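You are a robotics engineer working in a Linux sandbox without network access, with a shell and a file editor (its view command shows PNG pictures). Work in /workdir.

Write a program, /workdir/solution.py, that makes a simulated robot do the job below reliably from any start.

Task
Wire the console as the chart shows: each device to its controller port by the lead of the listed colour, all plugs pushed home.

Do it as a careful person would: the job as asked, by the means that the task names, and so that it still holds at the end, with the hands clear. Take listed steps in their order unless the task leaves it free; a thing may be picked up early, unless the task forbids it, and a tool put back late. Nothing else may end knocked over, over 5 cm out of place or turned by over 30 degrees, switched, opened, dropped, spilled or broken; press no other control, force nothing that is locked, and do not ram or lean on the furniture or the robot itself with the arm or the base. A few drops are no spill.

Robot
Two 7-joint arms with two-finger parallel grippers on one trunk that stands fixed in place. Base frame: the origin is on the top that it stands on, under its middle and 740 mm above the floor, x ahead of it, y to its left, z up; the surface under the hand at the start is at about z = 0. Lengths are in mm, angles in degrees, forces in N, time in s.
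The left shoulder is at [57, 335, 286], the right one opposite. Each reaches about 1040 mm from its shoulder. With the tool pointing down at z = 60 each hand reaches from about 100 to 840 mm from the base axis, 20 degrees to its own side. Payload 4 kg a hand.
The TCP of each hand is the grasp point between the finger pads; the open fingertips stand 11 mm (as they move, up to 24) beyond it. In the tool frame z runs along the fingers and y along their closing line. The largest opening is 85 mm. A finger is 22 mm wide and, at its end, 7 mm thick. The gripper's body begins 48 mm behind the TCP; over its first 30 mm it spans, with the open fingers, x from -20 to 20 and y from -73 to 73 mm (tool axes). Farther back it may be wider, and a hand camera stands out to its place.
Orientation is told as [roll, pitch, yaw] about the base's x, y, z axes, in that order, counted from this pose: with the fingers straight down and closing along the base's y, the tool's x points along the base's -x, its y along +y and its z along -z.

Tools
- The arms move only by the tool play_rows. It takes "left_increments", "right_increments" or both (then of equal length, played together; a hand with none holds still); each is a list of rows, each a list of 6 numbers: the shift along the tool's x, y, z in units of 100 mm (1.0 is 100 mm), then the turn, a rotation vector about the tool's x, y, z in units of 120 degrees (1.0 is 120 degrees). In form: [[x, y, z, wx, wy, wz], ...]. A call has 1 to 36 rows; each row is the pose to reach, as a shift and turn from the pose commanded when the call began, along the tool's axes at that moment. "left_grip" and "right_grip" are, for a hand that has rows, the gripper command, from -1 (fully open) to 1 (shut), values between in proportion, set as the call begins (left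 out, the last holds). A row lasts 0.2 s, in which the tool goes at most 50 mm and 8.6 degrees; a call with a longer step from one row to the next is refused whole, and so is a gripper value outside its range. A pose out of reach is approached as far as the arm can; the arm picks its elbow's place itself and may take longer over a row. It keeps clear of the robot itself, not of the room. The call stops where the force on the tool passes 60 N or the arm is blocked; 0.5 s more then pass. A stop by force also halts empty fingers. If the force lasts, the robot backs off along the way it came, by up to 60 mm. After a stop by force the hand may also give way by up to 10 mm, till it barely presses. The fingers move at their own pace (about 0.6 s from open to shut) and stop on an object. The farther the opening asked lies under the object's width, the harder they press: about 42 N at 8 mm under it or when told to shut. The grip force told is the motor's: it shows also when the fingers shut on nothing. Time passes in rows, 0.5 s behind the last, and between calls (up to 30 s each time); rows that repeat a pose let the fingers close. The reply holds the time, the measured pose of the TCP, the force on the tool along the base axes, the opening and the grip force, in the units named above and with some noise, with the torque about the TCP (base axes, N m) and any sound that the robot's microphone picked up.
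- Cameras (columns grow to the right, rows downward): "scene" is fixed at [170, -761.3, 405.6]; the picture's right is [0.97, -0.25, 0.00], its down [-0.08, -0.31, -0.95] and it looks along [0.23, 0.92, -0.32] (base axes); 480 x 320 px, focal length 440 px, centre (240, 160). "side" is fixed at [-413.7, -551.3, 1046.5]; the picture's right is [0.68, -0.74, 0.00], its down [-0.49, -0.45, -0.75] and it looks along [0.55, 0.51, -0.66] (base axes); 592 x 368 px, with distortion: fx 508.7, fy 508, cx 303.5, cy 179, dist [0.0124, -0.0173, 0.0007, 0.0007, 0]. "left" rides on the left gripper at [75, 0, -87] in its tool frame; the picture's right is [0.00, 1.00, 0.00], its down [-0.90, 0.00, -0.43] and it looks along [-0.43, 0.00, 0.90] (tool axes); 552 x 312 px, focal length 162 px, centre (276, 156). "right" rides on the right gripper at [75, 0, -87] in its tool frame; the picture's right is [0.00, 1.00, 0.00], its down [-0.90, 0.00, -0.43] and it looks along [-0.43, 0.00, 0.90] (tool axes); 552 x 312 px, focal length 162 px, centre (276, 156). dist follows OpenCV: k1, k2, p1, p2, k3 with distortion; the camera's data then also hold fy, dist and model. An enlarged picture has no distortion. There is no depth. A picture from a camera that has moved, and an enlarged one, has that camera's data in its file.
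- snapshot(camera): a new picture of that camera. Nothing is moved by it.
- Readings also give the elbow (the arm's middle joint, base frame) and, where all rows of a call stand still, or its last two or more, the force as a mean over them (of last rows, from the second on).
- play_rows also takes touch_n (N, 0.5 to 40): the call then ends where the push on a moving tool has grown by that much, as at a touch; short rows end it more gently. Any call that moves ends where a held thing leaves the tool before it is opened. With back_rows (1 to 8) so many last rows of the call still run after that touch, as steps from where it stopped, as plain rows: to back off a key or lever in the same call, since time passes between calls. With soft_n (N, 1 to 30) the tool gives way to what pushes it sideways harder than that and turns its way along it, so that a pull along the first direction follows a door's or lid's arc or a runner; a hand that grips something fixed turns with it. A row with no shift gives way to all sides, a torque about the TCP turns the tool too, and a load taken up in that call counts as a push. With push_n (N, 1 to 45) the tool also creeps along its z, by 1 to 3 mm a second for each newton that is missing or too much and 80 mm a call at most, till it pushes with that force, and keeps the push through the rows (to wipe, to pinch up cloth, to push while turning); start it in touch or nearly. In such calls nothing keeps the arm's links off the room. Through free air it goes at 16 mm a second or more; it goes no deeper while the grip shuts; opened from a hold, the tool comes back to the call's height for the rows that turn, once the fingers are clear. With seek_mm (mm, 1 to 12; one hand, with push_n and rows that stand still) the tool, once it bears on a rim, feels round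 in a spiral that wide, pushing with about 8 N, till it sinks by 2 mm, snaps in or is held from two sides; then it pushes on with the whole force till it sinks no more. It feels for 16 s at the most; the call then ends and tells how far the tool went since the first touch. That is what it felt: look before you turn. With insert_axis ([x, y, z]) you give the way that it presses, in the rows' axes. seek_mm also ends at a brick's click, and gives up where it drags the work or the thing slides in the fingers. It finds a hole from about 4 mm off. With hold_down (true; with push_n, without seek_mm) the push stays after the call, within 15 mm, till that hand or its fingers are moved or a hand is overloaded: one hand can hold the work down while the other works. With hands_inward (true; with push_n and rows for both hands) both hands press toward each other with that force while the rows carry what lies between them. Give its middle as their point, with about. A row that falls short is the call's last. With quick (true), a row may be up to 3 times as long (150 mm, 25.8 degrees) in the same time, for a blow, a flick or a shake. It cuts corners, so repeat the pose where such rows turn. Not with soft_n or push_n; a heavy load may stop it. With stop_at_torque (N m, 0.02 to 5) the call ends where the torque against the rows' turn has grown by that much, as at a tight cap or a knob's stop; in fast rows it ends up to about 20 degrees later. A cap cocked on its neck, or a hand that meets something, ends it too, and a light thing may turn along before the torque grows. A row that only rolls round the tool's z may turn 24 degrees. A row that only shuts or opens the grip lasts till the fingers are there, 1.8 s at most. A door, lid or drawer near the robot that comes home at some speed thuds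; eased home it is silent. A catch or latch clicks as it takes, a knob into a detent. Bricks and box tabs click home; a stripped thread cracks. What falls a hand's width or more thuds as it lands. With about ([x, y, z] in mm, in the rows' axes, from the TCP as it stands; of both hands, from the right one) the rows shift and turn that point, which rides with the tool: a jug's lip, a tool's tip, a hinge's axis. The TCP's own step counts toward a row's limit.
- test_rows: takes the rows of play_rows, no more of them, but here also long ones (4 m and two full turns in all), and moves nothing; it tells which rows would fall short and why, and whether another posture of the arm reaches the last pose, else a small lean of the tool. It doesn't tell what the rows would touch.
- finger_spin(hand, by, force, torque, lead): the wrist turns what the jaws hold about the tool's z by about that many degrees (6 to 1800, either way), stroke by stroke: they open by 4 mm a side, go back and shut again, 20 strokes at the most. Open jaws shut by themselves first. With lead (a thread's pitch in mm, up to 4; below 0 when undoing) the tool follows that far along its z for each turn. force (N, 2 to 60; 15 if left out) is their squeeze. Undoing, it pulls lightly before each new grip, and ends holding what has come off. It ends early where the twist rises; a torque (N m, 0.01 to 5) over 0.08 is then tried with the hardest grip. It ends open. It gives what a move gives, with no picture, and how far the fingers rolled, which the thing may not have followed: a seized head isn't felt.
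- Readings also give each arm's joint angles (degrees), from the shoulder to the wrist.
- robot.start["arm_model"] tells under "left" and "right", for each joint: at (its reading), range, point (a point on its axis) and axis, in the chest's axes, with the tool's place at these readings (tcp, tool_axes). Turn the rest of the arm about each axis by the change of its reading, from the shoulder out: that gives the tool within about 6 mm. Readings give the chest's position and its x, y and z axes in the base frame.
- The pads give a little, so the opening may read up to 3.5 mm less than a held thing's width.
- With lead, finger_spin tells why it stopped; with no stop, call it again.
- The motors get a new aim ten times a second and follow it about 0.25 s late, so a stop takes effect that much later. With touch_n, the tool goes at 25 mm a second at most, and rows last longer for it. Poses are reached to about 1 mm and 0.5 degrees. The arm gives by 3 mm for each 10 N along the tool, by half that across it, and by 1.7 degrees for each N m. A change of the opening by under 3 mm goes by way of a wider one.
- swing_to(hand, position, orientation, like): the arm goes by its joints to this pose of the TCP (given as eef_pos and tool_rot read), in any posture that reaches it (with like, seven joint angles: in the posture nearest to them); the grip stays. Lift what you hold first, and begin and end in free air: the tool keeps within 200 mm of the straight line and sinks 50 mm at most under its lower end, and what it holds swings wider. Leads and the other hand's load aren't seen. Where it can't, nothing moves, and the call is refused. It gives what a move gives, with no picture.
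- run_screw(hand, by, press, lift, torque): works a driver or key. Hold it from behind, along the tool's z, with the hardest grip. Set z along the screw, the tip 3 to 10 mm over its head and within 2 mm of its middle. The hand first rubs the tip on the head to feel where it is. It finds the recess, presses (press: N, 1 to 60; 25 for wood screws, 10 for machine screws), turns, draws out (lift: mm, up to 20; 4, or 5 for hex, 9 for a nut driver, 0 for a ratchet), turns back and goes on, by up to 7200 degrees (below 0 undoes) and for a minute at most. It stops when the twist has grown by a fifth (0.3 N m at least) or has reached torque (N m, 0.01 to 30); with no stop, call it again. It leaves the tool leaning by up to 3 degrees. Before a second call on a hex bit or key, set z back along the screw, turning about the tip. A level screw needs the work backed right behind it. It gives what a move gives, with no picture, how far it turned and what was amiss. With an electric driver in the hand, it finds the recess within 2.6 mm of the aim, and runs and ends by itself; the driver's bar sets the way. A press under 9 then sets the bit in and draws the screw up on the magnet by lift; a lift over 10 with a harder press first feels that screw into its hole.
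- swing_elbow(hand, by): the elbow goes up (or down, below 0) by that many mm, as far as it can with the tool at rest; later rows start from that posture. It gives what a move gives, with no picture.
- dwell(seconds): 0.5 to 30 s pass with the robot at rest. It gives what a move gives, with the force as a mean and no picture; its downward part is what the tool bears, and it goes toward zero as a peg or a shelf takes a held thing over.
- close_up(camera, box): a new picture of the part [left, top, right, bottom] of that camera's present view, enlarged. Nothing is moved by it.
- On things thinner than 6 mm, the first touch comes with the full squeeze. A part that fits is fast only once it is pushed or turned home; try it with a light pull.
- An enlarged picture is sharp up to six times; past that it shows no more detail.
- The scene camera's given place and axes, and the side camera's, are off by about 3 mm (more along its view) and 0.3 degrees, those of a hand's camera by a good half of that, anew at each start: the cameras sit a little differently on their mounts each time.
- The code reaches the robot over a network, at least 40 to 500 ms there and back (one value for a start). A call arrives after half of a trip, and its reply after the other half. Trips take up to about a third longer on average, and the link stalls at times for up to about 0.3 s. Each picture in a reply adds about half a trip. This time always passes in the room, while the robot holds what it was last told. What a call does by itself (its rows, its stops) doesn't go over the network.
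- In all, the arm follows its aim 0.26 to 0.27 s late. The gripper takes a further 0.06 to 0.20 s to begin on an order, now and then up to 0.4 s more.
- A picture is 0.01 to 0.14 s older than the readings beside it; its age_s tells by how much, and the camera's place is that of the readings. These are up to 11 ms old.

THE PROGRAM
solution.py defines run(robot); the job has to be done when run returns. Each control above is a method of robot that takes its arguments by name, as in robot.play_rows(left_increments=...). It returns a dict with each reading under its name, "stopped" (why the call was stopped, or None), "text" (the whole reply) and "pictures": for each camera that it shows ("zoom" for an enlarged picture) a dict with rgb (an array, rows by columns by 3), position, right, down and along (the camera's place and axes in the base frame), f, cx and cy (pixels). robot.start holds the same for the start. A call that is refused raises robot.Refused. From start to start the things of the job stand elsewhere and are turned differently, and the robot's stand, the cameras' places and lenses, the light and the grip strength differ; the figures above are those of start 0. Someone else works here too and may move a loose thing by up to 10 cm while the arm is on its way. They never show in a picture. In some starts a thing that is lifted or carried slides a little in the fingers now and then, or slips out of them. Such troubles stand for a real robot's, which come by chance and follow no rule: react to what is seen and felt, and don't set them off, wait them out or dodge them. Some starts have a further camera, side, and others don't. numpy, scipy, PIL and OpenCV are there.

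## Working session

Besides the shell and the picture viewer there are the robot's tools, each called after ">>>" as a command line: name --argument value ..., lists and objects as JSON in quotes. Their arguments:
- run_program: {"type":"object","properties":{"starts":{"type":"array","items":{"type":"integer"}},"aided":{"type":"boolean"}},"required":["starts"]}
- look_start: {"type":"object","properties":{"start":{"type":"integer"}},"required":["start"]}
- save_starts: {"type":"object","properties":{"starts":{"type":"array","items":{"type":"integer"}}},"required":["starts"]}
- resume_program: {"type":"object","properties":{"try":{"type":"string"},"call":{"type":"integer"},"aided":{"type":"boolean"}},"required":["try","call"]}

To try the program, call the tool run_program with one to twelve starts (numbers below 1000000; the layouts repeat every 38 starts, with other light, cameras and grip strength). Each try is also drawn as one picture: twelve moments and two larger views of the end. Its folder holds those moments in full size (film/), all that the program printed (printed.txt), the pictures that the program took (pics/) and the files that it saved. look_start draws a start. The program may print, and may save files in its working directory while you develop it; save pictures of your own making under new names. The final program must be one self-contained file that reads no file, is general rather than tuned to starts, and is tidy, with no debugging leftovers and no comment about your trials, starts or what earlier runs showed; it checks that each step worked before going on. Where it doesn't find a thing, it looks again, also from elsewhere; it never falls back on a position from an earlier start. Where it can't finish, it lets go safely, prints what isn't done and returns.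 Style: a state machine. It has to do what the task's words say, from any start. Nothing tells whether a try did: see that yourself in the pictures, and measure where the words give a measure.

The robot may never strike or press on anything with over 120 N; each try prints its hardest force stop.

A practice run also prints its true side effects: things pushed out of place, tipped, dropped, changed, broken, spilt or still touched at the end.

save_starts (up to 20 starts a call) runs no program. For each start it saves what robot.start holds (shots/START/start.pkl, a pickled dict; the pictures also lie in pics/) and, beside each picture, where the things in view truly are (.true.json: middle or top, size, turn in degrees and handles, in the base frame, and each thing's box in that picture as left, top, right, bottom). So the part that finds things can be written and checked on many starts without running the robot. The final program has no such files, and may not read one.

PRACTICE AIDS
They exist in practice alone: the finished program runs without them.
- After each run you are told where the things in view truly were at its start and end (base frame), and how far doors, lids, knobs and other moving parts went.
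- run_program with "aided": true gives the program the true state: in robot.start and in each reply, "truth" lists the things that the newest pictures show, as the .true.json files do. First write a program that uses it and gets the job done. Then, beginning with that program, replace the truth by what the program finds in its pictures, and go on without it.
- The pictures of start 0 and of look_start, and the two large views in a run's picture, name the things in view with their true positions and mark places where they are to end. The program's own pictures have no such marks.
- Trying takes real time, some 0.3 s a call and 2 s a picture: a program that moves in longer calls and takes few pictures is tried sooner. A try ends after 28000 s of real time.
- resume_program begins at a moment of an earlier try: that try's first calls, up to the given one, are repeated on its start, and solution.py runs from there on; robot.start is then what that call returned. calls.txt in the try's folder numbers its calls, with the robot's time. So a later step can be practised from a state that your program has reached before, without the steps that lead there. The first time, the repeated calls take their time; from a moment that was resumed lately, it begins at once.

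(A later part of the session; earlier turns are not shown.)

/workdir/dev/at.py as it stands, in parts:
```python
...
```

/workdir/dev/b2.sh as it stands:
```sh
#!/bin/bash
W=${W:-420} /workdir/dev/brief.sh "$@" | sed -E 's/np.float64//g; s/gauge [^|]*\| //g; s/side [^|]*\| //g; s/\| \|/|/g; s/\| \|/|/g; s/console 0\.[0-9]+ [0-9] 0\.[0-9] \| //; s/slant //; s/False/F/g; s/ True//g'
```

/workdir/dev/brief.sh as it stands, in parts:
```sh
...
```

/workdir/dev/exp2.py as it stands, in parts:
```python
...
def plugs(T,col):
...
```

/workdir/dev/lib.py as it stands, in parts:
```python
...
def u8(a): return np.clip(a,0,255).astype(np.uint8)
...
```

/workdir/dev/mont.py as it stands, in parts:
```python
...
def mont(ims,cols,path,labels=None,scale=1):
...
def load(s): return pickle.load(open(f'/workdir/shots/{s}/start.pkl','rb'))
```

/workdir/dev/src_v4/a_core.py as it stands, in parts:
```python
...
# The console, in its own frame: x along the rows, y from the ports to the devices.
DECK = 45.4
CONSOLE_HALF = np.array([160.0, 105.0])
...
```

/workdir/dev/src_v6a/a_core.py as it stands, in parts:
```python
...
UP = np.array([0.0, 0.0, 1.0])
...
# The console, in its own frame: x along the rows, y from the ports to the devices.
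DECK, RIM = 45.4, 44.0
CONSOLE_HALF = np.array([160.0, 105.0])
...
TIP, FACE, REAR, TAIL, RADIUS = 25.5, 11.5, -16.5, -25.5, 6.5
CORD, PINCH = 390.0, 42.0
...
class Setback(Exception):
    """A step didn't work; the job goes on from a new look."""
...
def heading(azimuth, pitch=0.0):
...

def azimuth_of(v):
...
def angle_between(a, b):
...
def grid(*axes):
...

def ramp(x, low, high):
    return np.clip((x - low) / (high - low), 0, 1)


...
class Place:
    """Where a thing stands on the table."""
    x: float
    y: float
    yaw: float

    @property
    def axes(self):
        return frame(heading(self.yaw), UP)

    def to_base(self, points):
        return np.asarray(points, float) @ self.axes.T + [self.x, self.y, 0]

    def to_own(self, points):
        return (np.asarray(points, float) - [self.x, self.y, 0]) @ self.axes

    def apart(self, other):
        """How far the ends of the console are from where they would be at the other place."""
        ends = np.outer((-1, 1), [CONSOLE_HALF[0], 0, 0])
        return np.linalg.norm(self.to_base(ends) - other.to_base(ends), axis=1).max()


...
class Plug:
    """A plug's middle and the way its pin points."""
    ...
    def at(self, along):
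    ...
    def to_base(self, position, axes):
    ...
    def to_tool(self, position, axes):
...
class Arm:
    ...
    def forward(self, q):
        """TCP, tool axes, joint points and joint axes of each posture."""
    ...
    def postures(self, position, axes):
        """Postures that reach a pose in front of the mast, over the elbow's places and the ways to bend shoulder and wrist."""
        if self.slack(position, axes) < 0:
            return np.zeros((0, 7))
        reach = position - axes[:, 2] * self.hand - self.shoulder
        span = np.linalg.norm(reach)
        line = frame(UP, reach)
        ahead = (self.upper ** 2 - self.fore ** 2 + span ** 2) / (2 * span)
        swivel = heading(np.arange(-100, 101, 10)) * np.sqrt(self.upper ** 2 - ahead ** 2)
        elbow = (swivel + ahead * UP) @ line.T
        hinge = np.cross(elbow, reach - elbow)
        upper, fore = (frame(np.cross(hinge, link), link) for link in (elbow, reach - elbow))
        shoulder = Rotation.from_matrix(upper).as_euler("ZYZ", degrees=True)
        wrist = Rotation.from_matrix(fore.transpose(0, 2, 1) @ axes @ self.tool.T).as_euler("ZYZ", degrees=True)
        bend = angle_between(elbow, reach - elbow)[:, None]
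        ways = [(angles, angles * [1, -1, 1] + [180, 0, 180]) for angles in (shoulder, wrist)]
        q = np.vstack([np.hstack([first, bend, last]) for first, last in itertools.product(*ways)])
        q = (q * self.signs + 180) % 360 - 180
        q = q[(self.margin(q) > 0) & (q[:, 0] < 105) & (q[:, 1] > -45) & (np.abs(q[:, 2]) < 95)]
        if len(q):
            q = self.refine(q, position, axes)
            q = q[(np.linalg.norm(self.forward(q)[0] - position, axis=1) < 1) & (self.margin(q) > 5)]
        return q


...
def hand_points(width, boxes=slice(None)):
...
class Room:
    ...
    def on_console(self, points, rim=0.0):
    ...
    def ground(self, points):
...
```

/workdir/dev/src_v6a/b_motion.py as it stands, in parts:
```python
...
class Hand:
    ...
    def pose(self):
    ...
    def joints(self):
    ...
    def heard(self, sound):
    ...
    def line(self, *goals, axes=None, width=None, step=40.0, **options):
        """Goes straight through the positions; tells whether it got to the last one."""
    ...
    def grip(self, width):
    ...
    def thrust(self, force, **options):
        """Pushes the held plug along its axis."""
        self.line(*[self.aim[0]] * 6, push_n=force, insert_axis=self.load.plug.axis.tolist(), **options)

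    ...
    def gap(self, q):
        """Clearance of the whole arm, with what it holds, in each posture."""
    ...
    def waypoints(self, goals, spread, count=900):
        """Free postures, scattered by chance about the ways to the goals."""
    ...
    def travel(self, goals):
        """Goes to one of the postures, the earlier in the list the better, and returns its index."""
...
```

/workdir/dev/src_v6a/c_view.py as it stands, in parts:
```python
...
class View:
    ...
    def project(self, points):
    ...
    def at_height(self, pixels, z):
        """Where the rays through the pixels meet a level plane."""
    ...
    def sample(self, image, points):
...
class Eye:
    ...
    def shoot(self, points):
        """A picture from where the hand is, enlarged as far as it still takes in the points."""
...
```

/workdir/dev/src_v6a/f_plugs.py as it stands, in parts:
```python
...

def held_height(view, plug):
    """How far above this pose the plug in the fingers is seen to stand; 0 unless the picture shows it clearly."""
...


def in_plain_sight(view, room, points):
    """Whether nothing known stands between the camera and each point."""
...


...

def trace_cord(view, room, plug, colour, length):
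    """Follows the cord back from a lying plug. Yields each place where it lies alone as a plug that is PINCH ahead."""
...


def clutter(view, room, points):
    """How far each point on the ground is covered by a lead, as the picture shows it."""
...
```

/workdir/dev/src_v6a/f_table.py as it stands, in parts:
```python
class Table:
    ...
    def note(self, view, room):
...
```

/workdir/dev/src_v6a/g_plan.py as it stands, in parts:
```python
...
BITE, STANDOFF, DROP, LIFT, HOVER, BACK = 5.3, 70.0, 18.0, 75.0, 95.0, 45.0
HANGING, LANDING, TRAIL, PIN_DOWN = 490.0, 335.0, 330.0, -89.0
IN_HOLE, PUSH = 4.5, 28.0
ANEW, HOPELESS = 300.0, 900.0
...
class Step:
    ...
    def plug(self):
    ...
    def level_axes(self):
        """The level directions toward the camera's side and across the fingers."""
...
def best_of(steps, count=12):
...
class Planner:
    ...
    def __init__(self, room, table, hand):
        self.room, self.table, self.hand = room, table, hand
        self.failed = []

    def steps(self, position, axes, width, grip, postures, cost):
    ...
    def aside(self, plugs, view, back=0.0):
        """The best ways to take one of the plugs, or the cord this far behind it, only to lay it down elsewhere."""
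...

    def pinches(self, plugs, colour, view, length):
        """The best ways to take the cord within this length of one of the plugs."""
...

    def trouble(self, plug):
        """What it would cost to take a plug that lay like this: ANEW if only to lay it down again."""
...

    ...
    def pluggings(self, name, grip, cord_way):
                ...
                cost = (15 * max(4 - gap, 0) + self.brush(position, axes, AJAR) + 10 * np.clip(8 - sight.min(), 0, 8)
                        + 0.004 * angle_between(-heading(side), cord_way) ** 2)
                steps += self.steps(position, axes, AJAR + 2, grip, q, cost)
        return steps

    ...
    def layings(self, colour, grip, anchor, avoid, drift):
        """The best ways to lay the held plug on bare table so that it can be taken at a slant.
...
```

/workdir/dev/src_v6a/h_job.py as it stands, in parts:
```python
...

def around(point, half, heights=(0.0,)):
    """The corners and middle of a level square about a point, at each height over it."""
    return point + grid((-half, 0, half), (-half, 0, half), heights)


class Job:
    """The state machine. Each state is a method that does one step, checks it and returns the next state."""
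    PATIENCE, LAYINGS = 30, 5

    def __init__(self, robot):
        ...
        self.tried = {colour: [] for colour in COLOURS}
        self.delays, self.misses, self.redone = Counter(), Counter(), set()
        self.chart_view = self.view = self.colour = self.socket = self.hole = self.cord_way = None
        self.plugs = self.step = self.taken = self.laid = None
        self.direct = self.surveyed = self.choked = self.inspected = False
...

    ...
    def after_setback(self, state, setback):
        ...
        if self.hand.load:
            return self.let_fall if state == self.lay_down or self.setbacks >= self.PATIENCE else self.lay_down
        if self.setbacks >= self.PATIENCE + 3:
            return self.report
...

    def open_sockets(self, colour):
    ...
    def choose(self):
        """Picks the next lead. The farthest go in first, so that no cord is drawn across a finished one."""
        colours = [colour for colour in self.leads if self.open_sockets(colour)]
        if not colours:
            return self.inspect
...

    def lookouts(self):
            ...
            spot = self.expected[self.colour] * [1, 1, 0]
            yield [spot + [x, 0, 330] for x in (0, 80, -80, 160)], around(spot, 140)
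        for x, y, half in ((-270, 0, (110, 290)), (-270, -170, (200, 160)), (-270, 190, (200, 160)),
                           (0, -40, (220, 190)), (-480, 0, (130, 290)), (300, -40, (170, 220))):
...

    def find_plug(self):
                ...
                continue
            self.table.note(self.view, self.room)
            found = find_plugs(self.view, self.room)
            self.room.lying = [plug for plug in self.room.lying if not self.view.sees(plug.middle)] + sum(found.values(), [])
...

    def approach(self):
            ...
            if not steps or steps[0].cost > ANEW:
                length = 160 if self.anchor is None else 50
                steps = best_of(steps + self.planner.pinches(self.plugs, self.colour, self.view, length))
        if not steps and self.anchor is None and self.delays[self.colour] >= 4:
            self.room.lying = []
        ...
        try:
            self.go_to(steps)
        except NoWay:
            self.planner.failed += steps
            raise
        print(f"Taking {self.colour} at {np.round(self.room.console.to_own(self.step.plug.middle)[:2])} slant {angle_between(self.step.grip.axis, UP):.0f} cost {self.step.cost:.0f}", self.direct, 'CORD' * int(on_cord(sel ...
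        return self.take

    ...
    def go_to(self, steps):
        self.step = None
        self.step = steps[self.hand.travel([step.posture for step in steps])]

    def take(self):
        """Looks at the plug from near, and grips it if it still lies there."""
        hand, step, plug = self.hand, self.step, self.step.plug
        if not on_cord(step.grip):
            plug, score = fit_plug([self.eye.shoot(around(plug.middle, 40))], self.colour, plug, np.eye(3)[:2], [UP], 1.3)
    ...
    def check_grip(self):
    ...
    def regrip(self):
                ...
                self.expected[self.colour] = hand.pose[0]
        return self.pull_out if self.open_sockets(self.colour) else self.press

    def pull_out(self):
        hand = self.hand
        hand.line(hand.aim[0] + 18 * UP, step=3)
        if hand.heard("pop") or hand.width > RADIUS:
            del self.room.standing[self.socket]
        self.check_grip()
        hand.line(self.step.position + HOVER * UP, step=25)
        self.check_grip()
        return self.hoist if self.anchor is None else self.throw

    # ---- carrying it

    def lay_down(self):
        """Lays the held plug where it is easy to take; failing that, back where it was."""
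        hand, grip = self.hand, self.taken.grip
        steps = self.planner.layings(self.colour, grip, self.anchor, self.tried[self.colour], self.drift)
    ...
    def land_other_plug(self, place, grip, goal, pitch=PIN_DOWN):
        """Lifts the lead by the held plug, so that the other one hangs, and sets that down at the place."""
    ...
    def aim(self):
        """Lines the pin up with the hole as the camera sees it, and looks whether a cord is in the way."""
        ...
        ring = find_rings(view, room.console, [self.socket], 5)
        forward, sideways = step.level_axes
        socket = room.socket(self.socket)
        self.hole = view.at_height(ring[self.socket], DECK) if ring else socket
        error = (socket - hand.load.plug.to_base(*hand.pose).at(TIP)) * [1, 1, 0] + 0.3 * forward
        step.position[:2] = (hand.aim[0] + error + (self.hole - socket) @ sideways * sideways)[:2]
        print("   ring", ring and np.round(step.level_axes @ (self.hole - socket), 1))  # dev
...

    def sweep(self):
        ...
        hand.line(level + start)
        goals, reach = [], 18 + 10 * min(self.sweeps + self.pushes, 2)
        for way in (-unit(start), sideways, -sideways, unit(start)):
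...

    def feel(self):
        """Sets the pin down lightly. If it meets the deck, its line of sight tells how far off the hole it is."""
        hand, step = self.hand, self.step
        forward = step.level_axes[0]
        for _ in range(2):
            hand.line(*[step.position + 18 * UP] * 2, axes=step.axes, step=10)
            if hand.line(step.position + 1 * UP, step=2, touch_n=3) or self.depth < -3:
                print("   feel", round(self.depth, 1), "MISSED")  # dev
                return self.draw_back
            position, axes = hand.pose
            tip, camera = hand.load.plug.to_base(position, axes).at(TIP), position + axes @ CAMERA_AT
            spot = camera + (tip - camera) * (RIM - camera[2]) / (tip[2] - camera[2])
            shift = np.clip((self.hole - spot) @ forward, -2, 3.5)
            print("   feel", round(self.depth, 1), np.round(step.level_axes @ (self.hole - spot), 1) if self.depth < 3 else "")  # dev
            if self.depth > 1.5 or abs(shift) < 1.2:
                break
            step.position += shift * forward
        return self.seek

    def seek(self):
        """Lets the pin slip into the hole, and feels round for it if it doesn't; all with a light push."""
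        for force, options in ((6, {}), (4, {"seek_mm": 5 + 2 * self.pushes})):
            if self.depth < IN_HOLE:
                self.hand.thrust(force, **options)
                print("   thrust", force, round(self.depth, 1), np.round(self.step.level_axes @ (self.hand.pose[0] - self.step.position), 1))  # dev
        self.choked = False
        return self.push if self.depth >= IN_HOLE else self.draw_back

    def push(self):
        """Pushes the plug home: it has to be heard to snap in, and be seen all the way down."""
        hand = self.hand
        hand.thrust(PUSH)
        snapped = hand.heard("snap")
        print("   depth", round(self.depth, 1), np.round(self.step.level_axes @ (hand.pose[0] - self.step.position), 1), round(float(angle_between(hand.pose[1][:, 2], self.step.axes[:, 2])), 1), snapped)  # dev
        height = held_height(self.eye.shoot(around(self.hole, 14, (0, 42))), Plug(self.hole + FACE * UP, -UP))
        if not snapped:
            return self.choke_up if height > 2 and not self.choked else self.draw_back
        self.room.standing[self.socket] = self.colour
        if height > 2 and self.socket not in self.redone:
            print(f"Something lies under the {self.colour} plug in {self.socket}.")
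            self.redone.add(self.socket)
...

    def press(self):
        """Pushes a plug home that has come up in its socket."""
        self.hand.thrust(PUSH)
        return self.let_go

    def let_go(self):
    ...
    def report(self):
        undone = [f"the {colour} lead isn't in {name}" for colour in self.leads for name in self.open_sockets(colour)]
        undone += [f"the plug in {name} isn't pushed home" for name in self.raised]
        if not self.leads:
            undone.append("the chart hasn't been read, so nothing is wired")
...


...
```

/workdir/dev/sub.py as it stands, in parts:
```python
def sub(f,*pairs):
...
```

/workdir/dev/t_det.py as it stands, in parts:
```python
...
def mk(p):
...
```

```bash
cd /workdir/dev; awk '/\[184\]/,/\[197\]/' ../runs/017_start1/printed.txt | cut -c1-170; python3 at.py 017_1:183-186,198,258-260,335-337 cols=3 w=640; (python3 snap.py 017_start1 > /tmp/snap1.log 2>&1 &) ; cat snap.py | head -50
```

```text
   [184] close_up
   found [(-215.0, -207.0, 6.0, -15), (-205.0, -173.0, 6.0, -16)]
   [185] t=421.3 (4) swing l [117.4, 125.7, 90.6] F [-0.8, 0.2, -0.5] w 21.5 q [103, 39, 16, 118, 5, 62, -161]
Taking yellow at [-205. -173.] slant 130 cost 354 False 
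   [186] close_up
   near 1.0 [0.2 1.5] 1.0
   [187] t=425.1 (2) play_ l [136.0, 176.6, 44.4] F [-0.3, -0.8, -0.1] w 25.5 q [102, 45, 20, 127, 3, 47, -157]
   [188] t=427.1 (1) play_ l [135.3, 177.5, 26.0] F [0.5, -0.4, 0.1] w 25.5 q [103, 48, 21, 127, 1, 44, -155]
   [189] t=428.3 (1) play_ l [135.3, 177.6, 26.0] F [0.8, -0.8, -0.4] w 12.8 q [103, 48, 21, 128, 1, 44, -155]
   [190] t=429.5 (1) play_ l [135.3, 177.4, 101.4] F [0.7, -1.0, 0.1] w 12.8 q [106, 36, 25, 127, 4, 56, -155]
   [191] t=435.1 (6) swing l [109.0, 186.9, 343.1] F [0.6, -0.9, -0.2] w 12.8 q [72, -12, -5, 112, 3, 93, -97]
   [192] t=439.0 (5) swing l [83.0, 196.6, 586.1] F [0.3, 0.6, 0.3] w 12.8 q [39, -38, -30, 80, 11, 105, -42]
   [193] t=443.1 (5) swing l [284.6, 162.9, 585.7] F [-0.7, 0.2, -0.3] w 12.8 q [-26, -34, -31, 80, -12, 88, -11]
   [194] t=445.9 (3) swing l [283.7, 162.7, 430.6] F [0.4, -0.8, 0.5] w 12.8 q [-15, -40, -35, 112, -9, 64, -20]
   detour 0.6
   detour 1.0
   detour 1.6
Setback in 'lay_down': there is no free way for the arm.
   [195] t=456.7 (15) play_ l [284.0, 162.4, 211.6] F [0.6, -1.3, -0.2] w 12.8 q [-26, -34, -70, 145, -9, 19, -41] left hand out of reach, approached as far as the arm ca
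   [196] t=458.1 (2) play_ l [284.0, 162.3, 211.7] F [0.5, 0.2, 0.2] w 26.6 q [-26, -34, -70, 145, -9, 19, -41] heard: thud
   [197] t=462.1 (2) swing l [208.1, -26.8, 340.5] F [0.0, -0.2, 0.1] w 26.6 q [14, 11, -62, 95, 10, 71, -78]
# snap.py RUN_START : replays a try once and saves the job's state at each state change to /tmp/st/RUN/<call>_<state>.pkl
import os; os.environ['OMP_NUM_THREADS']=os.environ['OPENBLAS_NUM_THREADS']='1'
import pickle,glob,types,sys,io,contextlib,dataclasses
import numpy as np, cv2
class Stop(BaseException): pass
def plain(x):
    if type(x).__module__=='old':
        return ('@',type(x).__name__,{k:plain(v) for k,v in x.__dict__.items() if k not in('robot','arm','room','hand','table','planner','eye','chart_view','colours','dice','points')})
    if isinstance(x,dict): return type(x)({k:plain(v) for k,v in x.items() if k!='pictures'})
    if isinstance(x,(list,tuple)): return type(x)(plain(v) for v in x)
    return x
def main(run):
    d=f'/workdir/runs/{run}'; out=f'/tmp/st/{run}'; os.makedirs(out,exist_ok=True)
    L=pickle.load(open(d+'/log.pkl','rb'))
    M=types.ModuleType('old'); sys.modules['old']=M
    exec(open(d+'/solution.py').read().split('# ======== DEV')[0],M.__dict__)
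    def dec(o): return {**o,'pictures':{k:{**p,'rgb':cv2.imdecode(p['rgb'],-1)} for k,p in o.get('pictures',{}).items()}}
    class R:
        class Refused(Exception): pass
        start=dec(L[0][2]); i=0
        def __getattr__(s,name):
            def f(**kw):
                s.i+=1
                if s.i>=len(L) or L[s.i][0]!=name: raise Stop()
                if 'refused' in L[s.i][2]: raise s.Refused(L[s.i][2]['refused'])
                return dec(L[s.i][2])
            return f
    r=R(); job=M.Job(r); state=job.make_room
    try:
        with contextlib.redirect_stdout(io.StringIO()):
            while state:
                if state.__name__ not in('make_room','seek_console','seek_chart','study_console','choose','lower','sweep'):
                    big=state.__name__ in('approach','lay_down','hoist')
                    J=plain(job)
                    if not big: J[2]['view']=None
                    pickle.dump(dict(job=J,room=plain(job.room),hand=plain(job.hand),eye=dict(mount=job.eye.mount,white=job.eye.white),failed=plain(job.planner.failed),
                        shares={k:(v*255).astype(np.uint8) for k,v in job.table.shares.items()} if big else None,start=plain(L[0][2])),open(f'{out}/{r.i:04}_{state.__name__}.pkl','wb'))
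                try: state=state()
                except Exception as e: state=job.after_setback(state)
    except Stop: pass
    print(run,r.i,len(L))
if __name__=='__main__': main(sys.argv[1])
```

View /workdir/view/a.png

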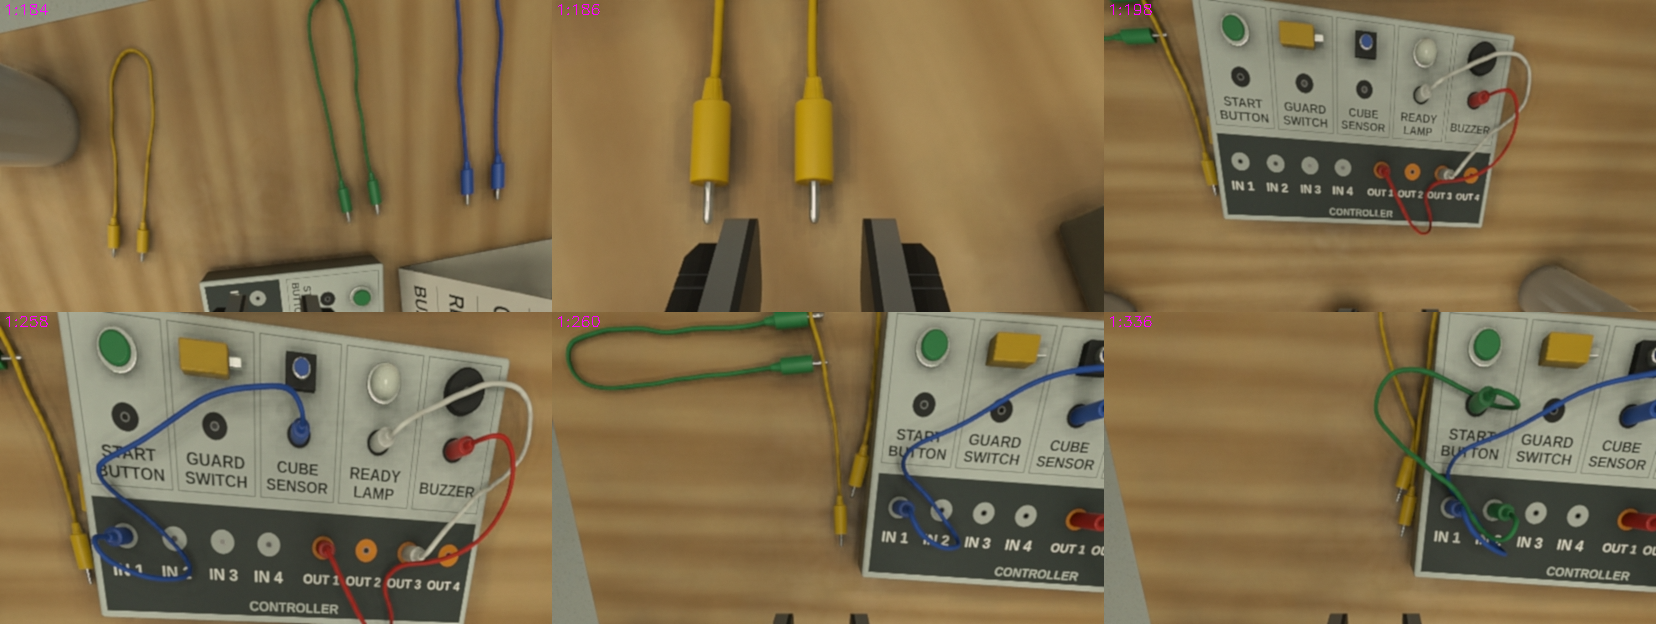

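```bash
cd /workdir/dev; pkill -f snap.py; sed -i 's/state=job.after_setback(state)/state=job.after_setback(state,e)/' snap.py; sed -i "s/if s.i>=len(L) or/if s.i>=min(len(L),int(os.environ.get('N',9999))) or/" snap.py; (N=345 timeout 570 python3 snap.py 017_start1 &  N=200 timeout 570 python3 snap.py 017_start22; wait); ls /tmp/st/017_start1 | tail -30 | tr '\n' ' '
```

```text
017_start22 200 552
017_start1 345 472
0274_carry.pkl 0276_gauge.pkl 0281_aim.pkl 0287_aim.pkl 0288_feel.pkl 0290_seek.pkl 0292_push.pkl 0294_let_go.pkl 0297_find_plug.pkl 0299_approach.pkl 0300_take.pkl 0305_throw.pkl 0309_carry.pkl 0311_gauge.pkl 0316_aim.pkl 0322_aim.pkl 0323_feel.pkl 0325_seek.pkl 0326_push.pkl 0328_let_go.pkl 0331_survey.pkl 0334_find_plug.pkl 0336_approach.pkl 0336_survey.pkl 0336_withdraw.pkl 0339_find_plug.pkl 0341_approach.pkl 0341_survey.pkl 0341_withdraw.pkl 0344_find_plug.pkl 
```

```bash
cd /workdir/dev; cat > t_x.py <<'EOF'
from t_det import *
j,f=mk('017_start1/0190_lay_down'); h=j.hand
steps=j.planner.layings(j.colour,j.taken.grip,j.anchor,j.tried[j.colour],0)
for s in steps: print(np.round(s.plug.middle),round(azimuth_of(s.plug.axis)),np.round(s.posture),round(s.cost),h.gap(s.posture[None]))
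steps = [step for step in steps if np.allclose(step.position, steps[0].position)]
j.land_other_plug(steps[0].plug.at(-TRAIL), j.taken.grip, steps[0].posture, pitch=0)
for a,b in f.path: print(a,b)
print(h.load.anchor, h.load.plug, h.gap(h.joints[None]))
g=steps[0].posture
q=np.linspace(h.joints,g,12); print(h.gap(q)); print(h.arm.forward(q)[0]); print(np.linalg.norm(h.arm.forward(q)[0]-h.load.anchor,axis=1))
for sp in (0.6,1,1.6):
    w=h.waypoints(np.array([s.posture for s in steps]),sp); print(len(w), np.sort(np.abs(w-h.joints).max(1))[:5], np.sort(np.abs(w-g).max(1))[:5])
EOF
python3 t_x.py;  W=900 ./b2.sh 017 22 | cut -c1-200
```

```text
[  9. 163.   6.] 180 [-160.   69.   83.  127.  -34.   68.  -91.] 1144 [55.56]
[  9. 163.   6.] 180 [-160.   77.   90.  127.  -39.   74.  -83.] 1146 [55.56]
[  9. 163.   6.] 180 [-160.   69.   83.  127.  146.  -68.   89.] 1185 [55.56]
[  9. 163.   6.] 180 [-160.   77.   90.  127.  141.  -74.   97.] 1187 [55.56]
[ 29. 162.   6.] 180 [-161.   76.   91.  130.  -39.   71.  -80.] 1213 [55.56]
[ 29. 162.   6.] 180 [-161.   76.   91.  130.  141.  -71.  100.] 1254 [55.56]
[109. 187. 343.] [ 72. -12.  -4. 112.   3.  93. -97.]
[ 83. 196. 586.] [ 35. -39. -28.  80.   8. 105. -38.]
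[284. 163. 586.] [-25. -34. -32.  80. -12.  88. -12.]
[284. 163. 431.] [-15. -40. -35. 112. -10.  64. -19.]
[339.49 163.     0.  ] Plug(middle=array([-8.71,  0.  , 18.15]), axis=array([-0.77,  0.  , -0.64])) [138.7]
[138.7  147.72 152.53 152.53 152.53 151.43 129.12  88.37  59.33  41.82  40.58  55.56]
[[ 284.06  163.    430.66]
 [ 337.6   276.72  406.4 ]
 [ 341.33  396.91  368.48]
 [ 297.    502.21  321.2 ]
 [ 215.52  574.55  269.27]
 [ 114.23  602.68  217.35]
 [  13.03  584.    169.73]
 [ -69.65  524.38  130.  ]
 [-120.2   436.35  100.91]
 [-131.92  336.17   84.31]
 [-105.56  240.45   81.05]
 [ -48.4   163.     91.01]]
[434.21 422.02 436.46 469.08 507.2  539.73 559.13 561.15 544.26 509.24 458.95 398.42]
0 [] []
3 [50.92 58.18 72.31] [129.75 135.06 135.57]
14 [ 76.11  77.97  87.91 103.52 105.5 ] [ 48.12  81.06  88.65  97.46 121.54]
== 22
| found [(-277 87 -7), (-253 114 -6)]
24: T white at [-277 87] 35 c202  | landing READY LAMP [200 -160] -55 | feel 4.2 | thrust 6 7.6 [-0.6 -0.1] | depth 14.9 [-0.5 -0] 1.1 | seat 2.5 0.32 0.32 | HOME READY LAMP. | found [(214 -149 -58)]
52: T white at [214 -149] 50 c239  | feel 2.2 [-0.8 -0.3] | thrust 6 6.4 [-1.3 0.6] | depth 14.9 [-1 0.5] 0.9 | seat 0.25 0.32 0.32 | HOME OUT 3. | found [(-248 38 -70), (-266 24 -69)]
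81: T red at [-249 41] 70 c373 F CORD | detour 0.6 | laying 1 [380 -60] 17 242 | detour 0.6 | found [(84 -142 -160)]
102: !! 'approach': the hand has no room at the red plug. | found [(-262 -48 -21), (-285 -73 -40)]
108: T yellow at [-262 -48] 35 c459  | landing IN 4 [160 -200] -41 | detour 0.6 | feel 4.3 | thrust 6 7.9 [-1 -0.4] | depth 14.7 [-0.9 -0.1] 1.3 | seat -0.25 0.37 0.37 | HOME IN 4. | found [(139 -206 
141: T yellow at [139 -206] 50 c480  | ring {} | swept F | ring {} | feel 3.6 | thrust 6 7.6 [-0.3 0.4] | depth 14.5 [-0.2 0.3] 1.3 | seat 0.25 0.27 0.27 | HOME GUARD SWITCH. | found [(84 -142 -160)]
175: !! 'approach': the hand has no room at the red plug. | found [(-178 277 1)]
181: T blue at [-178 277] 35 c394  | landing CUBE SENSOR [-260 40] -180 | ring {} | swept F | ring {} | swept F | ring {} | feel 1.3 [-0.2 0.1] | thrust 6 5.8 [0.7 1.2] | depth 14.7 [-0.7 0.9] 1.6 | s
263: T blue at [112 -200] 110 c69 F  | laying 1 [-300 120] -163 545 | drift -49 | found [(-307 117 148)]
278: T blue at [-307 117] 35 c249  | feel 3.9 | thrust 6 6.9 [-0.4 -0.2] | depth 14.5 [0.1 -0.3] 1.0 | seat 0.0 0.41 0.41 | HOME IN 1. | detour 0.6 | found [(84 -142 -160)]
312: !! 'approach': the hand has no room at the red plug. | found [(-239 143 -14), (-230 177 -14)]
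318: T green at [-230 177] 35 c182  | landing START BUTTON [-360 100] 166 | ring {} | swept F | ring {} | swept F | ring {} | feel 1.8 [-0.2 0] | thrust 6 5.2 [-1.3 0.2] | depth 14.4 [-1 0.1] 0.7 | se
358: T green at [-407 84] 35 c252  | feel 4.4 | thrust 6 7.4 [-0.8 -0.2] | depth 14.5 [-0.5 0.1] 1.0 | seat -0.5 0.4 0.4 | HOME IN 2. | detour 0.6 | found [(363 -28 73), (83 -142 -160)]
390: T red at [339 -80] 70 c424 F CORD | detour 0.6 | laying 1 [380 -160] -3 247 | detour 0.6 | found [(377 -116 48)]
413: !! 'approach': the hand has no room at the red plug. | found [(377 -115 48)]
420: T red at [351 -170] 130 c475 F CORD | skipped [208 -346 490] | skipped [208 -346 440] | skipped [288 -346 440] | laying 2 [-460 60] -143 317 | found [(-426 12 -43)]
439: T red at [-426 12] 30 c241  | landing BUZZER [200 -200] -72 | ring {} | swept F | ring {} | feel 5.8 | depth 12.5 [0.7 0.7] 1.0 F | seat 1.5 0.33 0.3 | ring {} | swept F | ring {} | swept F | fee
510: T red at [184 -167] 50 c319  | feel 1.9 [-2.3 -0.7] | thrust 6 6.3 [1 0.9] | depth 15.2 [-0.5 0.3] 1.4 | seat 0.0 0.43 0.43 | HOME OUT 1. | console 0.68 2 1.7 | heights [(2.0), (2.0), (2.0), (-2.
551: The console is wired as the chart shows.
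```

```bash
cd /workdir/dev; for s in 8 6 7 5 3; do echo == $s; awk '/The yellow plug is home/{c++} c==1' ../runs/017_start$s/printed.txt | grep -E "swing|side|Taking|detour|skipped" | sed -E 's/t=[0-9.]+ \([0-9]+\) //; s/F \[[^]]*\] w [0-9.]+//' | cut -c1-110 | tail -n +2 | head -12; done; python3 at.py 017_8:f183-200 017_7:f202-216 cols=5 w=400
```

```text
== 8
   [182] swing l [339.5, 257.4, 82.3]  q [80, 45, 31, 130, 36, 38, -149]
Taking yellow at [-295. -121.] slant 42 cost 192 True 
   [188] swing l [306.0, 83.4, 349.3]  q [46, 10, 40, 105, -43, 90, -56]
   [189] swing l [190.8, -68.0, 279.3]  q [42, 18, -1, 106, -44, 69, -62]
   [190] swing l [185.1, -75.4, 188.7]  q [43, 27, -1, 113, -50, 58, -50]
   [191] swing l [346.2, 61.0, 167.6]  q [25, 30, 18, 115, -54, 67, -34]
   side -165 cost 15
   [214] play_ l [345.7, 58.4, 78.6]  q [22, 42, 13, 117, -61, 58, -23] the left tool went since the first tou
== 6
   [232] swing l [319.4, 368.9, 73.4]  q [38, 54, 25, 108, 12, 68, -151]
Taking yellow at [-325.  -34.] slant 35 cost 125 True 
   [238] swing l [352.3, 226.0, 351.8]  q [-8, 4, 4, 104, -32, 87, -62]
   detour 0.6
   [239] swing l [371.2, 166.0, 338.5]  q [1, 4, -4, 102, -27, 76, -63]
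   [240] swing l [398.3, 32.5, 281.6]  q [4, 25, -22, 92, -27, 70, -74]
   [241] swing l [399.9, 22.5, 190.7]  q [8, 32, -18, 99, -30, 58, -66]
   [242] swing l [324.4, 144.9, 171.5]  q [-4, 30, -19, 109, -20, 65, -42]
   side 120 cost 36
== 7
   [201] swing l [270.5, 237.4, 91.3]  q [72, 41, 32, 121, 5, 56, -144]
Taking yellow at [-279.  -87.] slant 50 cost 255 True 
   [207] swing l [291.3, 188.1, 226.2]  q [34, 8, 24, 118, -20, 68, -102]
   [208] swing l [319.4, 88.3, 350.0]  q [6, 3, 5, 116, -51, 77, -62]
   [209] swing l [308.9, -106.1, 279.9]  q [18, 27, -20, 100, -48, 59, -68]
   [210] swing l [308.5, -115.7, 189.5]  q [22, 36, -17, 105, -56, 50, -54]
   [211] swing l [358.4, 93.6, 168.9]  q [-14, 31, -19, 127, -60, 49, -34]
   side -180 cost 69
   [222] play_ l [358.8, 90.1, 80.3]  q [-11, 42, -20, 129, -70, 34, -20] the left tool went since the first t
== 5
   [182] swing l [355.4, 374.8, 232.5]  q [-63, 33, -83, 109, 31, 78, 149]
   [184] swing l [293.0, 296.6, 72.9]  q [18, 68, -55, 123, 58, 97, 153]
Taking yellow at [-322.  -11.] slant 35 cost 193 True 
   [190] swing l [299.7, 89.1, 351.7]  q [40, 13, -41, 97, 37, 93, 54]
   [191] swing l [304.7, -70.1, 281.6]  q [60, 20, -27, 99, 47, 68, 74]
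   [192] swing l [306.0, -79.7, 192.0]  q [65, 28, -21, 106, 55, 58, 62]
   [193] swing l [309.7, 3.5, 231.8]  q [52, 20, -6, 98, 7, 65, 16]
   [194] swing l [314.1, 86.9, 170.7]  q [31, 30, 17, 108, -36, 73, -30]
   side 120 cost 79
== 3
   [214] swing l [350.2, 617.0, 311.5]  q [20, -25, 81, 137, 113, -21, -35]
   [215] swing l [305.4, 402.6, 81.9]  q [37, 48, 30, 117, 12, 57, -146]
Taking yellow at [-272.  -60.] slant 42 cost 233 True 
   [221] swing l [284.1, 296.4, 350.9]  q [15, -10, 48, 119, -30, 86, -61]
   detour 0.6
   [222] swing l [337.2, 243.3, 333.5]  q [4, -1, 20, 112, -32, 81, -47]
   [223] swing l [293.1, 101.6, 280.6]  q [11, 11, 2, 114, -40, 76, -51]
   [224] swing l [305.5, 81.3, 191.5]  q [3, 30, -18, 108, -28, 68, -45]
   [225] swing l [265.6, 221.2, 170.0]  q [-9, 31, -18, 113, -13, 74, -24]
   side 120 cost 61
```

View /workdir/view/a.png

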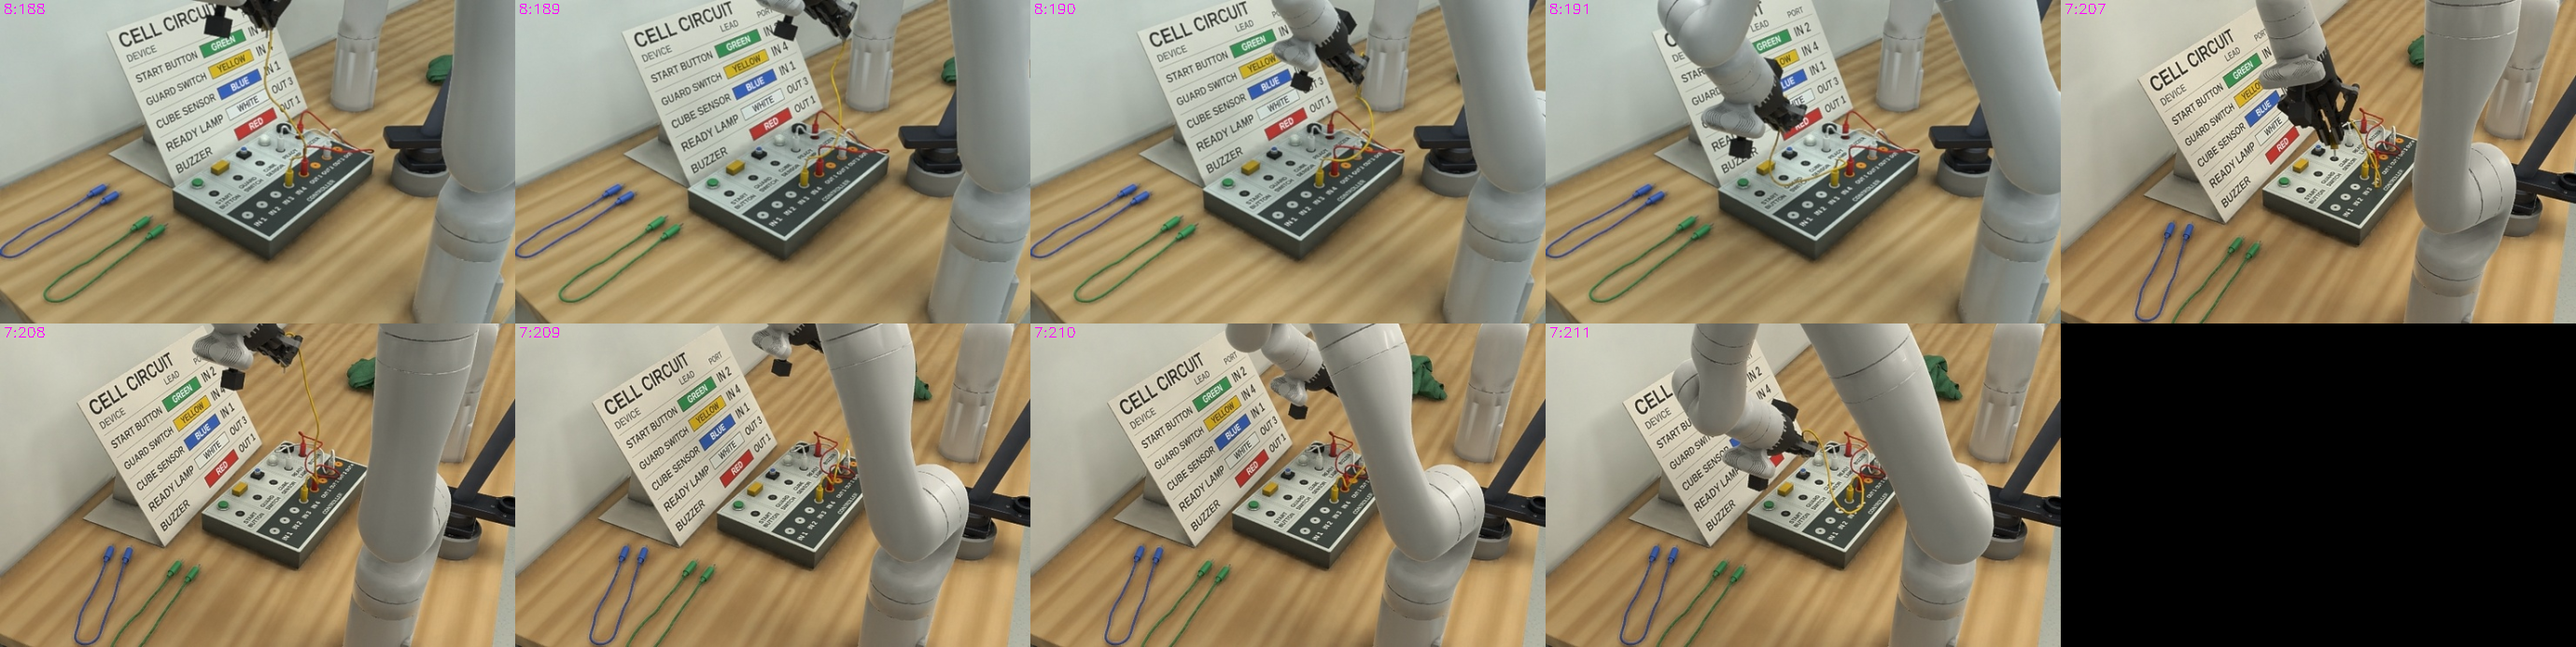

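```bash
cd /workdir/dev; cat > e1.py <<'EOF'
from sub import sub
sub('a_core.py', ('(q[:, 0] < 105)', '(np.abs(q[:, 0] + 10) < 115)'), ('DECK, RIM = 45.4, 44.0', 'DECK = 45.4'),
 ('reach a pose in front of the mast, over', 'reach a pose from the front, over'))
sub('b_motion.py', ('self.line(*[self.aim[0]] * 6, push_n', 'self.line(*[self.aim[0]] * 8, push_n'))
sub('f_plugs.py', (('def held_height(', 'def in_plain_sight('), ''),
 (('def trace_cord(', 'def clutter('), '''def bare_cords(view, room, plug, colour, reach):
    """Places within reach of a lying plug where its cord lies alone, each as a plug that is PINCH ahead of it."""
    points = plug.middle + grid(*[np.arange(-reach, reach, 2)] * 2, (0,))
    points[:, 2] = room.ground(points) + 2
    own, distances = view.colours[colour], np.linalg.norm(points - plug.middle, axis=1)
    points = points[(view.sample(own, points) > 0.6) & (distances > 36) & (distances < reach)
                    & ~(room.on_console(points, 10) & (colour == "white"))]
    if not len(points):
        return []
    points, ways = points[in_plain_sight(view, room, points)], heading(np.arange(0, 180, 10))
    lines = points[:, None, None] + ways[:, None] * np.arange(-12, 13, 4)[:, None]
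    beside = lines + np.multiply.outer([-7, 7], np.cross(UP, ways))[:, None, :, None]
    scores = view.sample(own, lines).mean(2) - np.maximum(view.sample(own, beside), clutter(view, room, beside)).max((0, 3))
    found = []
    for k in np.argsort(-scores.max(1)):
        if scores[k].max() > 0.45 and all(np.linalg.norm(points[k] - other.at(-PINCH)) > 25 for other in found):
            way = ways[scores[k].argmax()]
            way = way * np.copysign(1, way @ (plug.middle - points[k]))
            found.append(Plug(points[k] + (RADIUS - 2) * UP + PINCH * way, way))
    return found


def cord_over(view, hole, colours):
    """Which of these colours of lead, if any, is seen low over a socket."""
    points = around(hole, 6, (2, 6, 10, 14))
    shares = {colour: view.sample(view.colours[colour], points).mean() for colour in colours if colour != "white"}
    print("   over", {c: round(float(v), 2) for c, v in shares.items() if v > 0.02})  # dev
    return max((colour for colour in shares if shares[colour] > 0.08), key=shares.get, default=None)


'''))
sub('a_core.py', ('def ramp(', '''def around(point, half, heights=(0.0,)):
    """The corners and middle of a level square about a point, at each height over it."""
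    return point + grid((-half, 0, half), (-half, 0, half), heights)


def ramp('''))
sub('g_plan.py',
 (('    def pinches(', '    def trouble('), '''    def pinches(self, plug, colour, view, reach):
        """The best ways to take the cord within reach of a plug."""
        steps = self.aside(bare_cords(view, self.room, plug, colour, reach), view, PINCH, plug.middle)
        return steps

'''),
 ('IN_HOLE, PUSH = 4.5, 28.0', 'IN_HOLE, PUSH, SPRING = 4.5, 28.0, 0.7'),
 ('        self.failed = []\n', '        self.failed, self.spurned = [], []\n'),
 ('''                        + 0.004 * angle_between(-heading(side), cord_way) ** 2)
''', '''                        + 0.004 * angle_between(-heading(side), cord_way) ** 2
                        + sum(200 * ramp(angle_between(heading(side), way), 90, 30) for at, way in self.spurned if at == name))
'''))
sub('g_plan.py',
 (('    def pinches(', '    def trouble('), '''    def pinches(self, plug, colour, view, reach):
        """The best ways to take the cord within reach of a plug."""
        steps = []
        for place in bare_cords(view, self.room, plug, colour, reach):
            for step in self.aside([place], view, PINCH):
                step.cost += ANEW + np.linalg.norm(place.middle - plug.middle)
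                steps.append(step)
        return best_of(steps)

'''))
sub('h_job.py',
 (('def around(', 'class Job'), ''),
 ('self.delays, self.misses, self.redone = Counter(), Counter(), set()', 'self.delays, self.misses, self.springs = Counter(), Counter(), Counter()'),
 ('self.plugs = self.step = self.taken = self.laid = None', 'self.plugs = self.step = self.taken = self.laid = self.in_the_way = None'),
 ('''            return self.let_fall if state == self.lay_down or self.setbacks >= self.PATIENCE else self.lay_down
''', '''            gives_up = self.setbacks >= self.PATIENCE or state == self.lay_down and self.layings >= self.LAYINGS
            return self.let_fall if gives_up else self.lay_down
'''),
 ('''        colours = [colour for colour in self.leads if self.open_sockets(colour)]
''', '''        if self.misses[self.colour] and self.in_the_way:
            print(f"Plugging the {self.in_the_way} lead anew, as its cord lies over {self.socket}.")
            self.colour, self.in_the_way = self.in_the_way, None
            self.socket, self.cord_way = self.leads[self.colour][0], self.far_way
            return self.regrip
        colours = [colour for colour in self.leads if self.open_sockets(colour)]
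'''),
 ('''            yield [spot + [x, 0, 330] for x in (0, 80, -80, 160)], around(spot, 140)
''', '''            yield [spot + [x, 0, 330] for x in (0, 80, -80, 160)], around(spot, 140 if self.delays[self.colour] < 4 else 220)
'''),
 ('''            self.table.note(self.view, self.room)
            found''', '''            self.table.note(self.eye.shoot(around(points[0], 2000)), self.room)
            self.table.note(self.view, self.room)
            found'''),
 ('''                length = 160 if self.anchor is None else 50
                steps = best_of(steps + self.planner.pinches(self.plugs, self.colour, self.view, length))
''', '''                reach = 280 if self.anchor is None else 80
                steps = best_of(steps + self.planner.pinches(self.plugs[0], self.colour, self.view, reach))
'''),
 ('''        try:
            self.go_to(steps)
        except NoWay:
            self.planner.failed += steps
            raise
        print(f"Taking''', '''        self.go_to(steps)
        print(f"Taking'''),
 ('''        self.step = None
        self.step = steps[self.hand.travel([step.posture for step in steps])]
''', '''        self.step = None
        try:
            self.step = steps[self.hand.travel([step.posture for step in steps])]
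        except NoWay:
            self.planner.failed += steps[:6]
            raise
'''),
 ('return self.pull_out if self.open_sockets(self.colour) else self.press', 'return self.press if self.socket in self.raised else self.pull_out'),
 (('    def pull_out(self):', '    # ---- carrying it'), '''    def pull_out(self):
        self.lift_out()
        return self.hoist if self.anchor is None else self.throw

    def lift_out(self):
        """Draws the held plug up from its socket; if it slips from the fingers there, it counts as still standing."""
        hand = self.hand
        hand.line(hand.aim[0] + 25 * UP, step=4)
        if hand.heard("pop") or hand.width > RADIUS:
            self.room.standing.pop(self.socket, None)
        self.check_grip()
        hand.line(self.step.position + HOVER * UP, axes=self.step.axes, step=25)
        self.check_grip()

'''),
 ('''        forward, sideways = step.level_axes
        socket = room.socket(self.socket)
        self.hole = view.at_height(ring[self.socket], DECK) if ring else socket
        error = (socket - hand.load.plug.to_base(*hand.pose).at(TIP)) * [1, 1, 0] + 0.3 * forward
''', '''        socket, sideways = room.socket(self.socket), step.level_axes[1]
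        self.hole = view.at_height(ring[self.socket], DECK) if ring else socket
        self.in_the_way = cord_over(view, self.hole, [colour for colour in self.leads if not self.open_sockets(colour)])
        error = socket - hand.load.plug.to_base(*hand.pose).at(TIP)
'''),
 ('reach = [], 18 + 10 * min(self.sweeps + self.pushes, 2)', 'reach = [], 18 + 14 * min(self.sweeps + self.pushes, 3)'),
 (('    def feel(self):', '    def press(self):'), '''    def feel(self):
        """Sets the pin down, lets it slip into the hole, and feels round for the hole if it doesn't; all lightly."""
        hand, step = self.hand, self.step
        hand.line(*[step.position + 18 * UP] * 2, axes=step.axes, step=10)
        if hand.line(step.position + 1 * UP, step=2, touch_n=3) or self.depth < -3:
            print("   feel", round(self.depth, 1), "MISSED")  # dev
            return self.draw_back
        print("   feel", round(self.depth, 1))  # dev
        for force, options in ((6, {}), (4, {"seek_mm": 5 + 2 * self.pushes})):
            if self.depth < IN_HOLE:
                hand.thrust(force, **options)
                print("   thrust", force, round(self.depth, 1), np.round(step.level_axes @ (hand.pose[0] - step.position), 1))  # dev
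        self.choked = False
        return self.push if self.depth >= IN_HOLE else self.draw_back

    def push(self):
        """Pushes the plug home. It has to be heard to snap in, and not to spring back, as it does off a cord."""
        hand = self.hand
        hand.thrust(PUSH)
        snapped, depth, tips = hand.heard("snap"), self.depth, hand.lowest
        self.eye.shoot(around(self.hole, 20, (0, 42)))  # dev
        hand.thrust(1)
        print("   depth", round(depth, 1), "tips", round(tips - DECK, 1), "spring", round(depth - self.depth, 1), snapped, "LATE" * hand.heard("snap"), "POP" * hand.heard("pop"))  # dev
        if hand.heard("pop") or not (snapped or hand.heard("snap")):
            return self.choke_up if tips < DECK + 4 and not self.choked else self.draw_back
        self.room.standing[self.socket] = self.colour
        if depth - self.depth > SPRING:
            self.springs[self.socket] += 1
            print(f"A cord is pinched at {self.socket}.")
            if self.springs[self.socket] < self.SPRINGS:
                return self.draw_back
        print(f"The {self.colour} plug is home in {self.socket}.")
        return self.let_go

    def choke_up(self):
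        """Takes a half-inserted plug higher up, as the fingertips stand on the deck or on a cord."""
        hand = self.hand
        self.choked = True
        hand.grip(self.step.width)
        hand.line(hand.aim[0] + (DECK + 13 - hand.lowest) * UP, step=3)
        hand.grip(0)
        self.check_grip()
        hand.load.plug = Plug(self.hole + (FACE + 5) * UP, -UP).to_tool(*hand.pose)
        print("   choked")  # dev
        return self.push

    def draw_back(self):
        """Lifts a plug that didn't go home, for another attempt: first as before, then from other sides."""
        self.depth < IN_HOLE and self.eye.shoot(around(self.room.socket(self.socket), 25, (0, 45)))  # dev
        self.pushes += 1
        self.lift_out()
        if self.pushes == 1:
            return self.gauge
        self.planner.spurned.append((self.socket, self.step.level_axes[0]))
        if self.pushes < 4:
            return self.carry
        self.misses[self.colour] += 1
        raise Setback(f"the plug didn't go home in {self.socket}")

'''),
 ('''        self.hand.thrust(PUSH)
''', '''        self.hand.thrust(PUSH)
        self.hand.thrust(1)
'''),
 ('PATIENCE, LAYINGS = 30, 5', 'PATIENCE, LAYINGS, SPRINGS = 30, 5, 7'),
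 ('''        undone += [f"the plug in {name} isn't pushed home" for name in self.raised]
''', '''        undone += [f"the plug in {name} isn't pushed home" for name in self.room.standing
                   if name in self.raised or self.springs[name] >= self.SPRINGS]
'''),
)
sub('b_motion.py', ('''    @property
    def is_held_back(self):''', '''    @property
    def lowest(self):
        """The height of the lowest corner of the fingers."""
        position, axes = self.pose
        return position[2] + (hand_points(self.width, slice(2)) @ axes[2]).min()

    @property
    def is_held_back(self):'''))
EOF
python3 e1.py && ./build.sh wrap.py; ls /tmp/st/017_start22/*appr*; cat > t_x.py <<'EOF'
from t_det import *
I=[]
for p in ['017_start1/0336_approach','017_start1/0260_approach']+[f[8:] for f in sorted(glob.glob('/tmp/st/017_start22/*appr*'))][2:7]+[f[8:] for f in sorted(glob.glob('/tmp/st/015_start6/*appr*'))][:5]:
    j,f=mk(p); t=time.process_time()
    C=bare_cords(j.view,j.room,j.plugs[0],j.colour,280); t1=time.process_time()-t
    S=j.planner.pinches(j.plugs[0],j.colour,j.view,280)
    print(p,j.colour,len(C),round(t1,1),len(S),round(time.process_time()-t,1),S and round(S[0].cost))
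    im=u8(j.view.rgb).copy()
    for c in C:
        a,b=j.view.project(c.at(np.array([-PINCH-8,-PINCH+8]))-4.5*UP); cv2.arrowedLine(im,tuple(np.int32(a)),tuple(np.int32(b)),(255,0,255),1,16,0,0.3)
    if S: cv2.circle(im,tuple(np.int32(j.view.project(S[0].plug.at(-PINCH)))),8,(0,255,255),1)
    I.append(im)
mont(I,3,'/workdir/view/a.png',None)
EOF
python3 t_x.py
```

```text
/tmp/st/017_start22/0023_approach.pkl
/tmp/st/017_start22/0051_approach.pkl
/tmp/st/017_start22/0080_approach.pkl
/tmp/st/017_start22/0102_approach.pkl
/tmp/st/017_start22/0107_approach.pkl
/tmp/st/017_start22/0138_approach.pkl
/tmp/st/017_start22/0175_approach.pkl
/tmp/st/017_start22/0180_approach.pkl
017_start1/0336_approach yellow 3 0.2 0 0.9 []
017_start1/0260_approach yellow 7 0.2 0 1.5 []
017_start22/0080_approach.pkl red 10 0.2 12 3.4 375
017_start22/0102_approach.pkl red 5 0.1 12 1.2 576
017_start22/0107_approach.pkl yellow 3 0.2 12 1.2 467
017_start22/0138_approach.pkl yellow 9 0.2 12 1.9 321
017_start22/0175_approach.pkl red 6 0.1 12 1.3 575
015_start6/0024_approach.pkl white 18 0.4 12 7.5 362
015_start6/0056_approach.pkl white 6 0.2 12 2.0 359
015_start6/0083_approach.pkl red 10 0.2 12 4.3 439
015_start6/0122_approach.pkl red 6 0.1 12 1.9 322
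015_start6/0186_approach.pkl red 6 0.1 12 2.2 373
```

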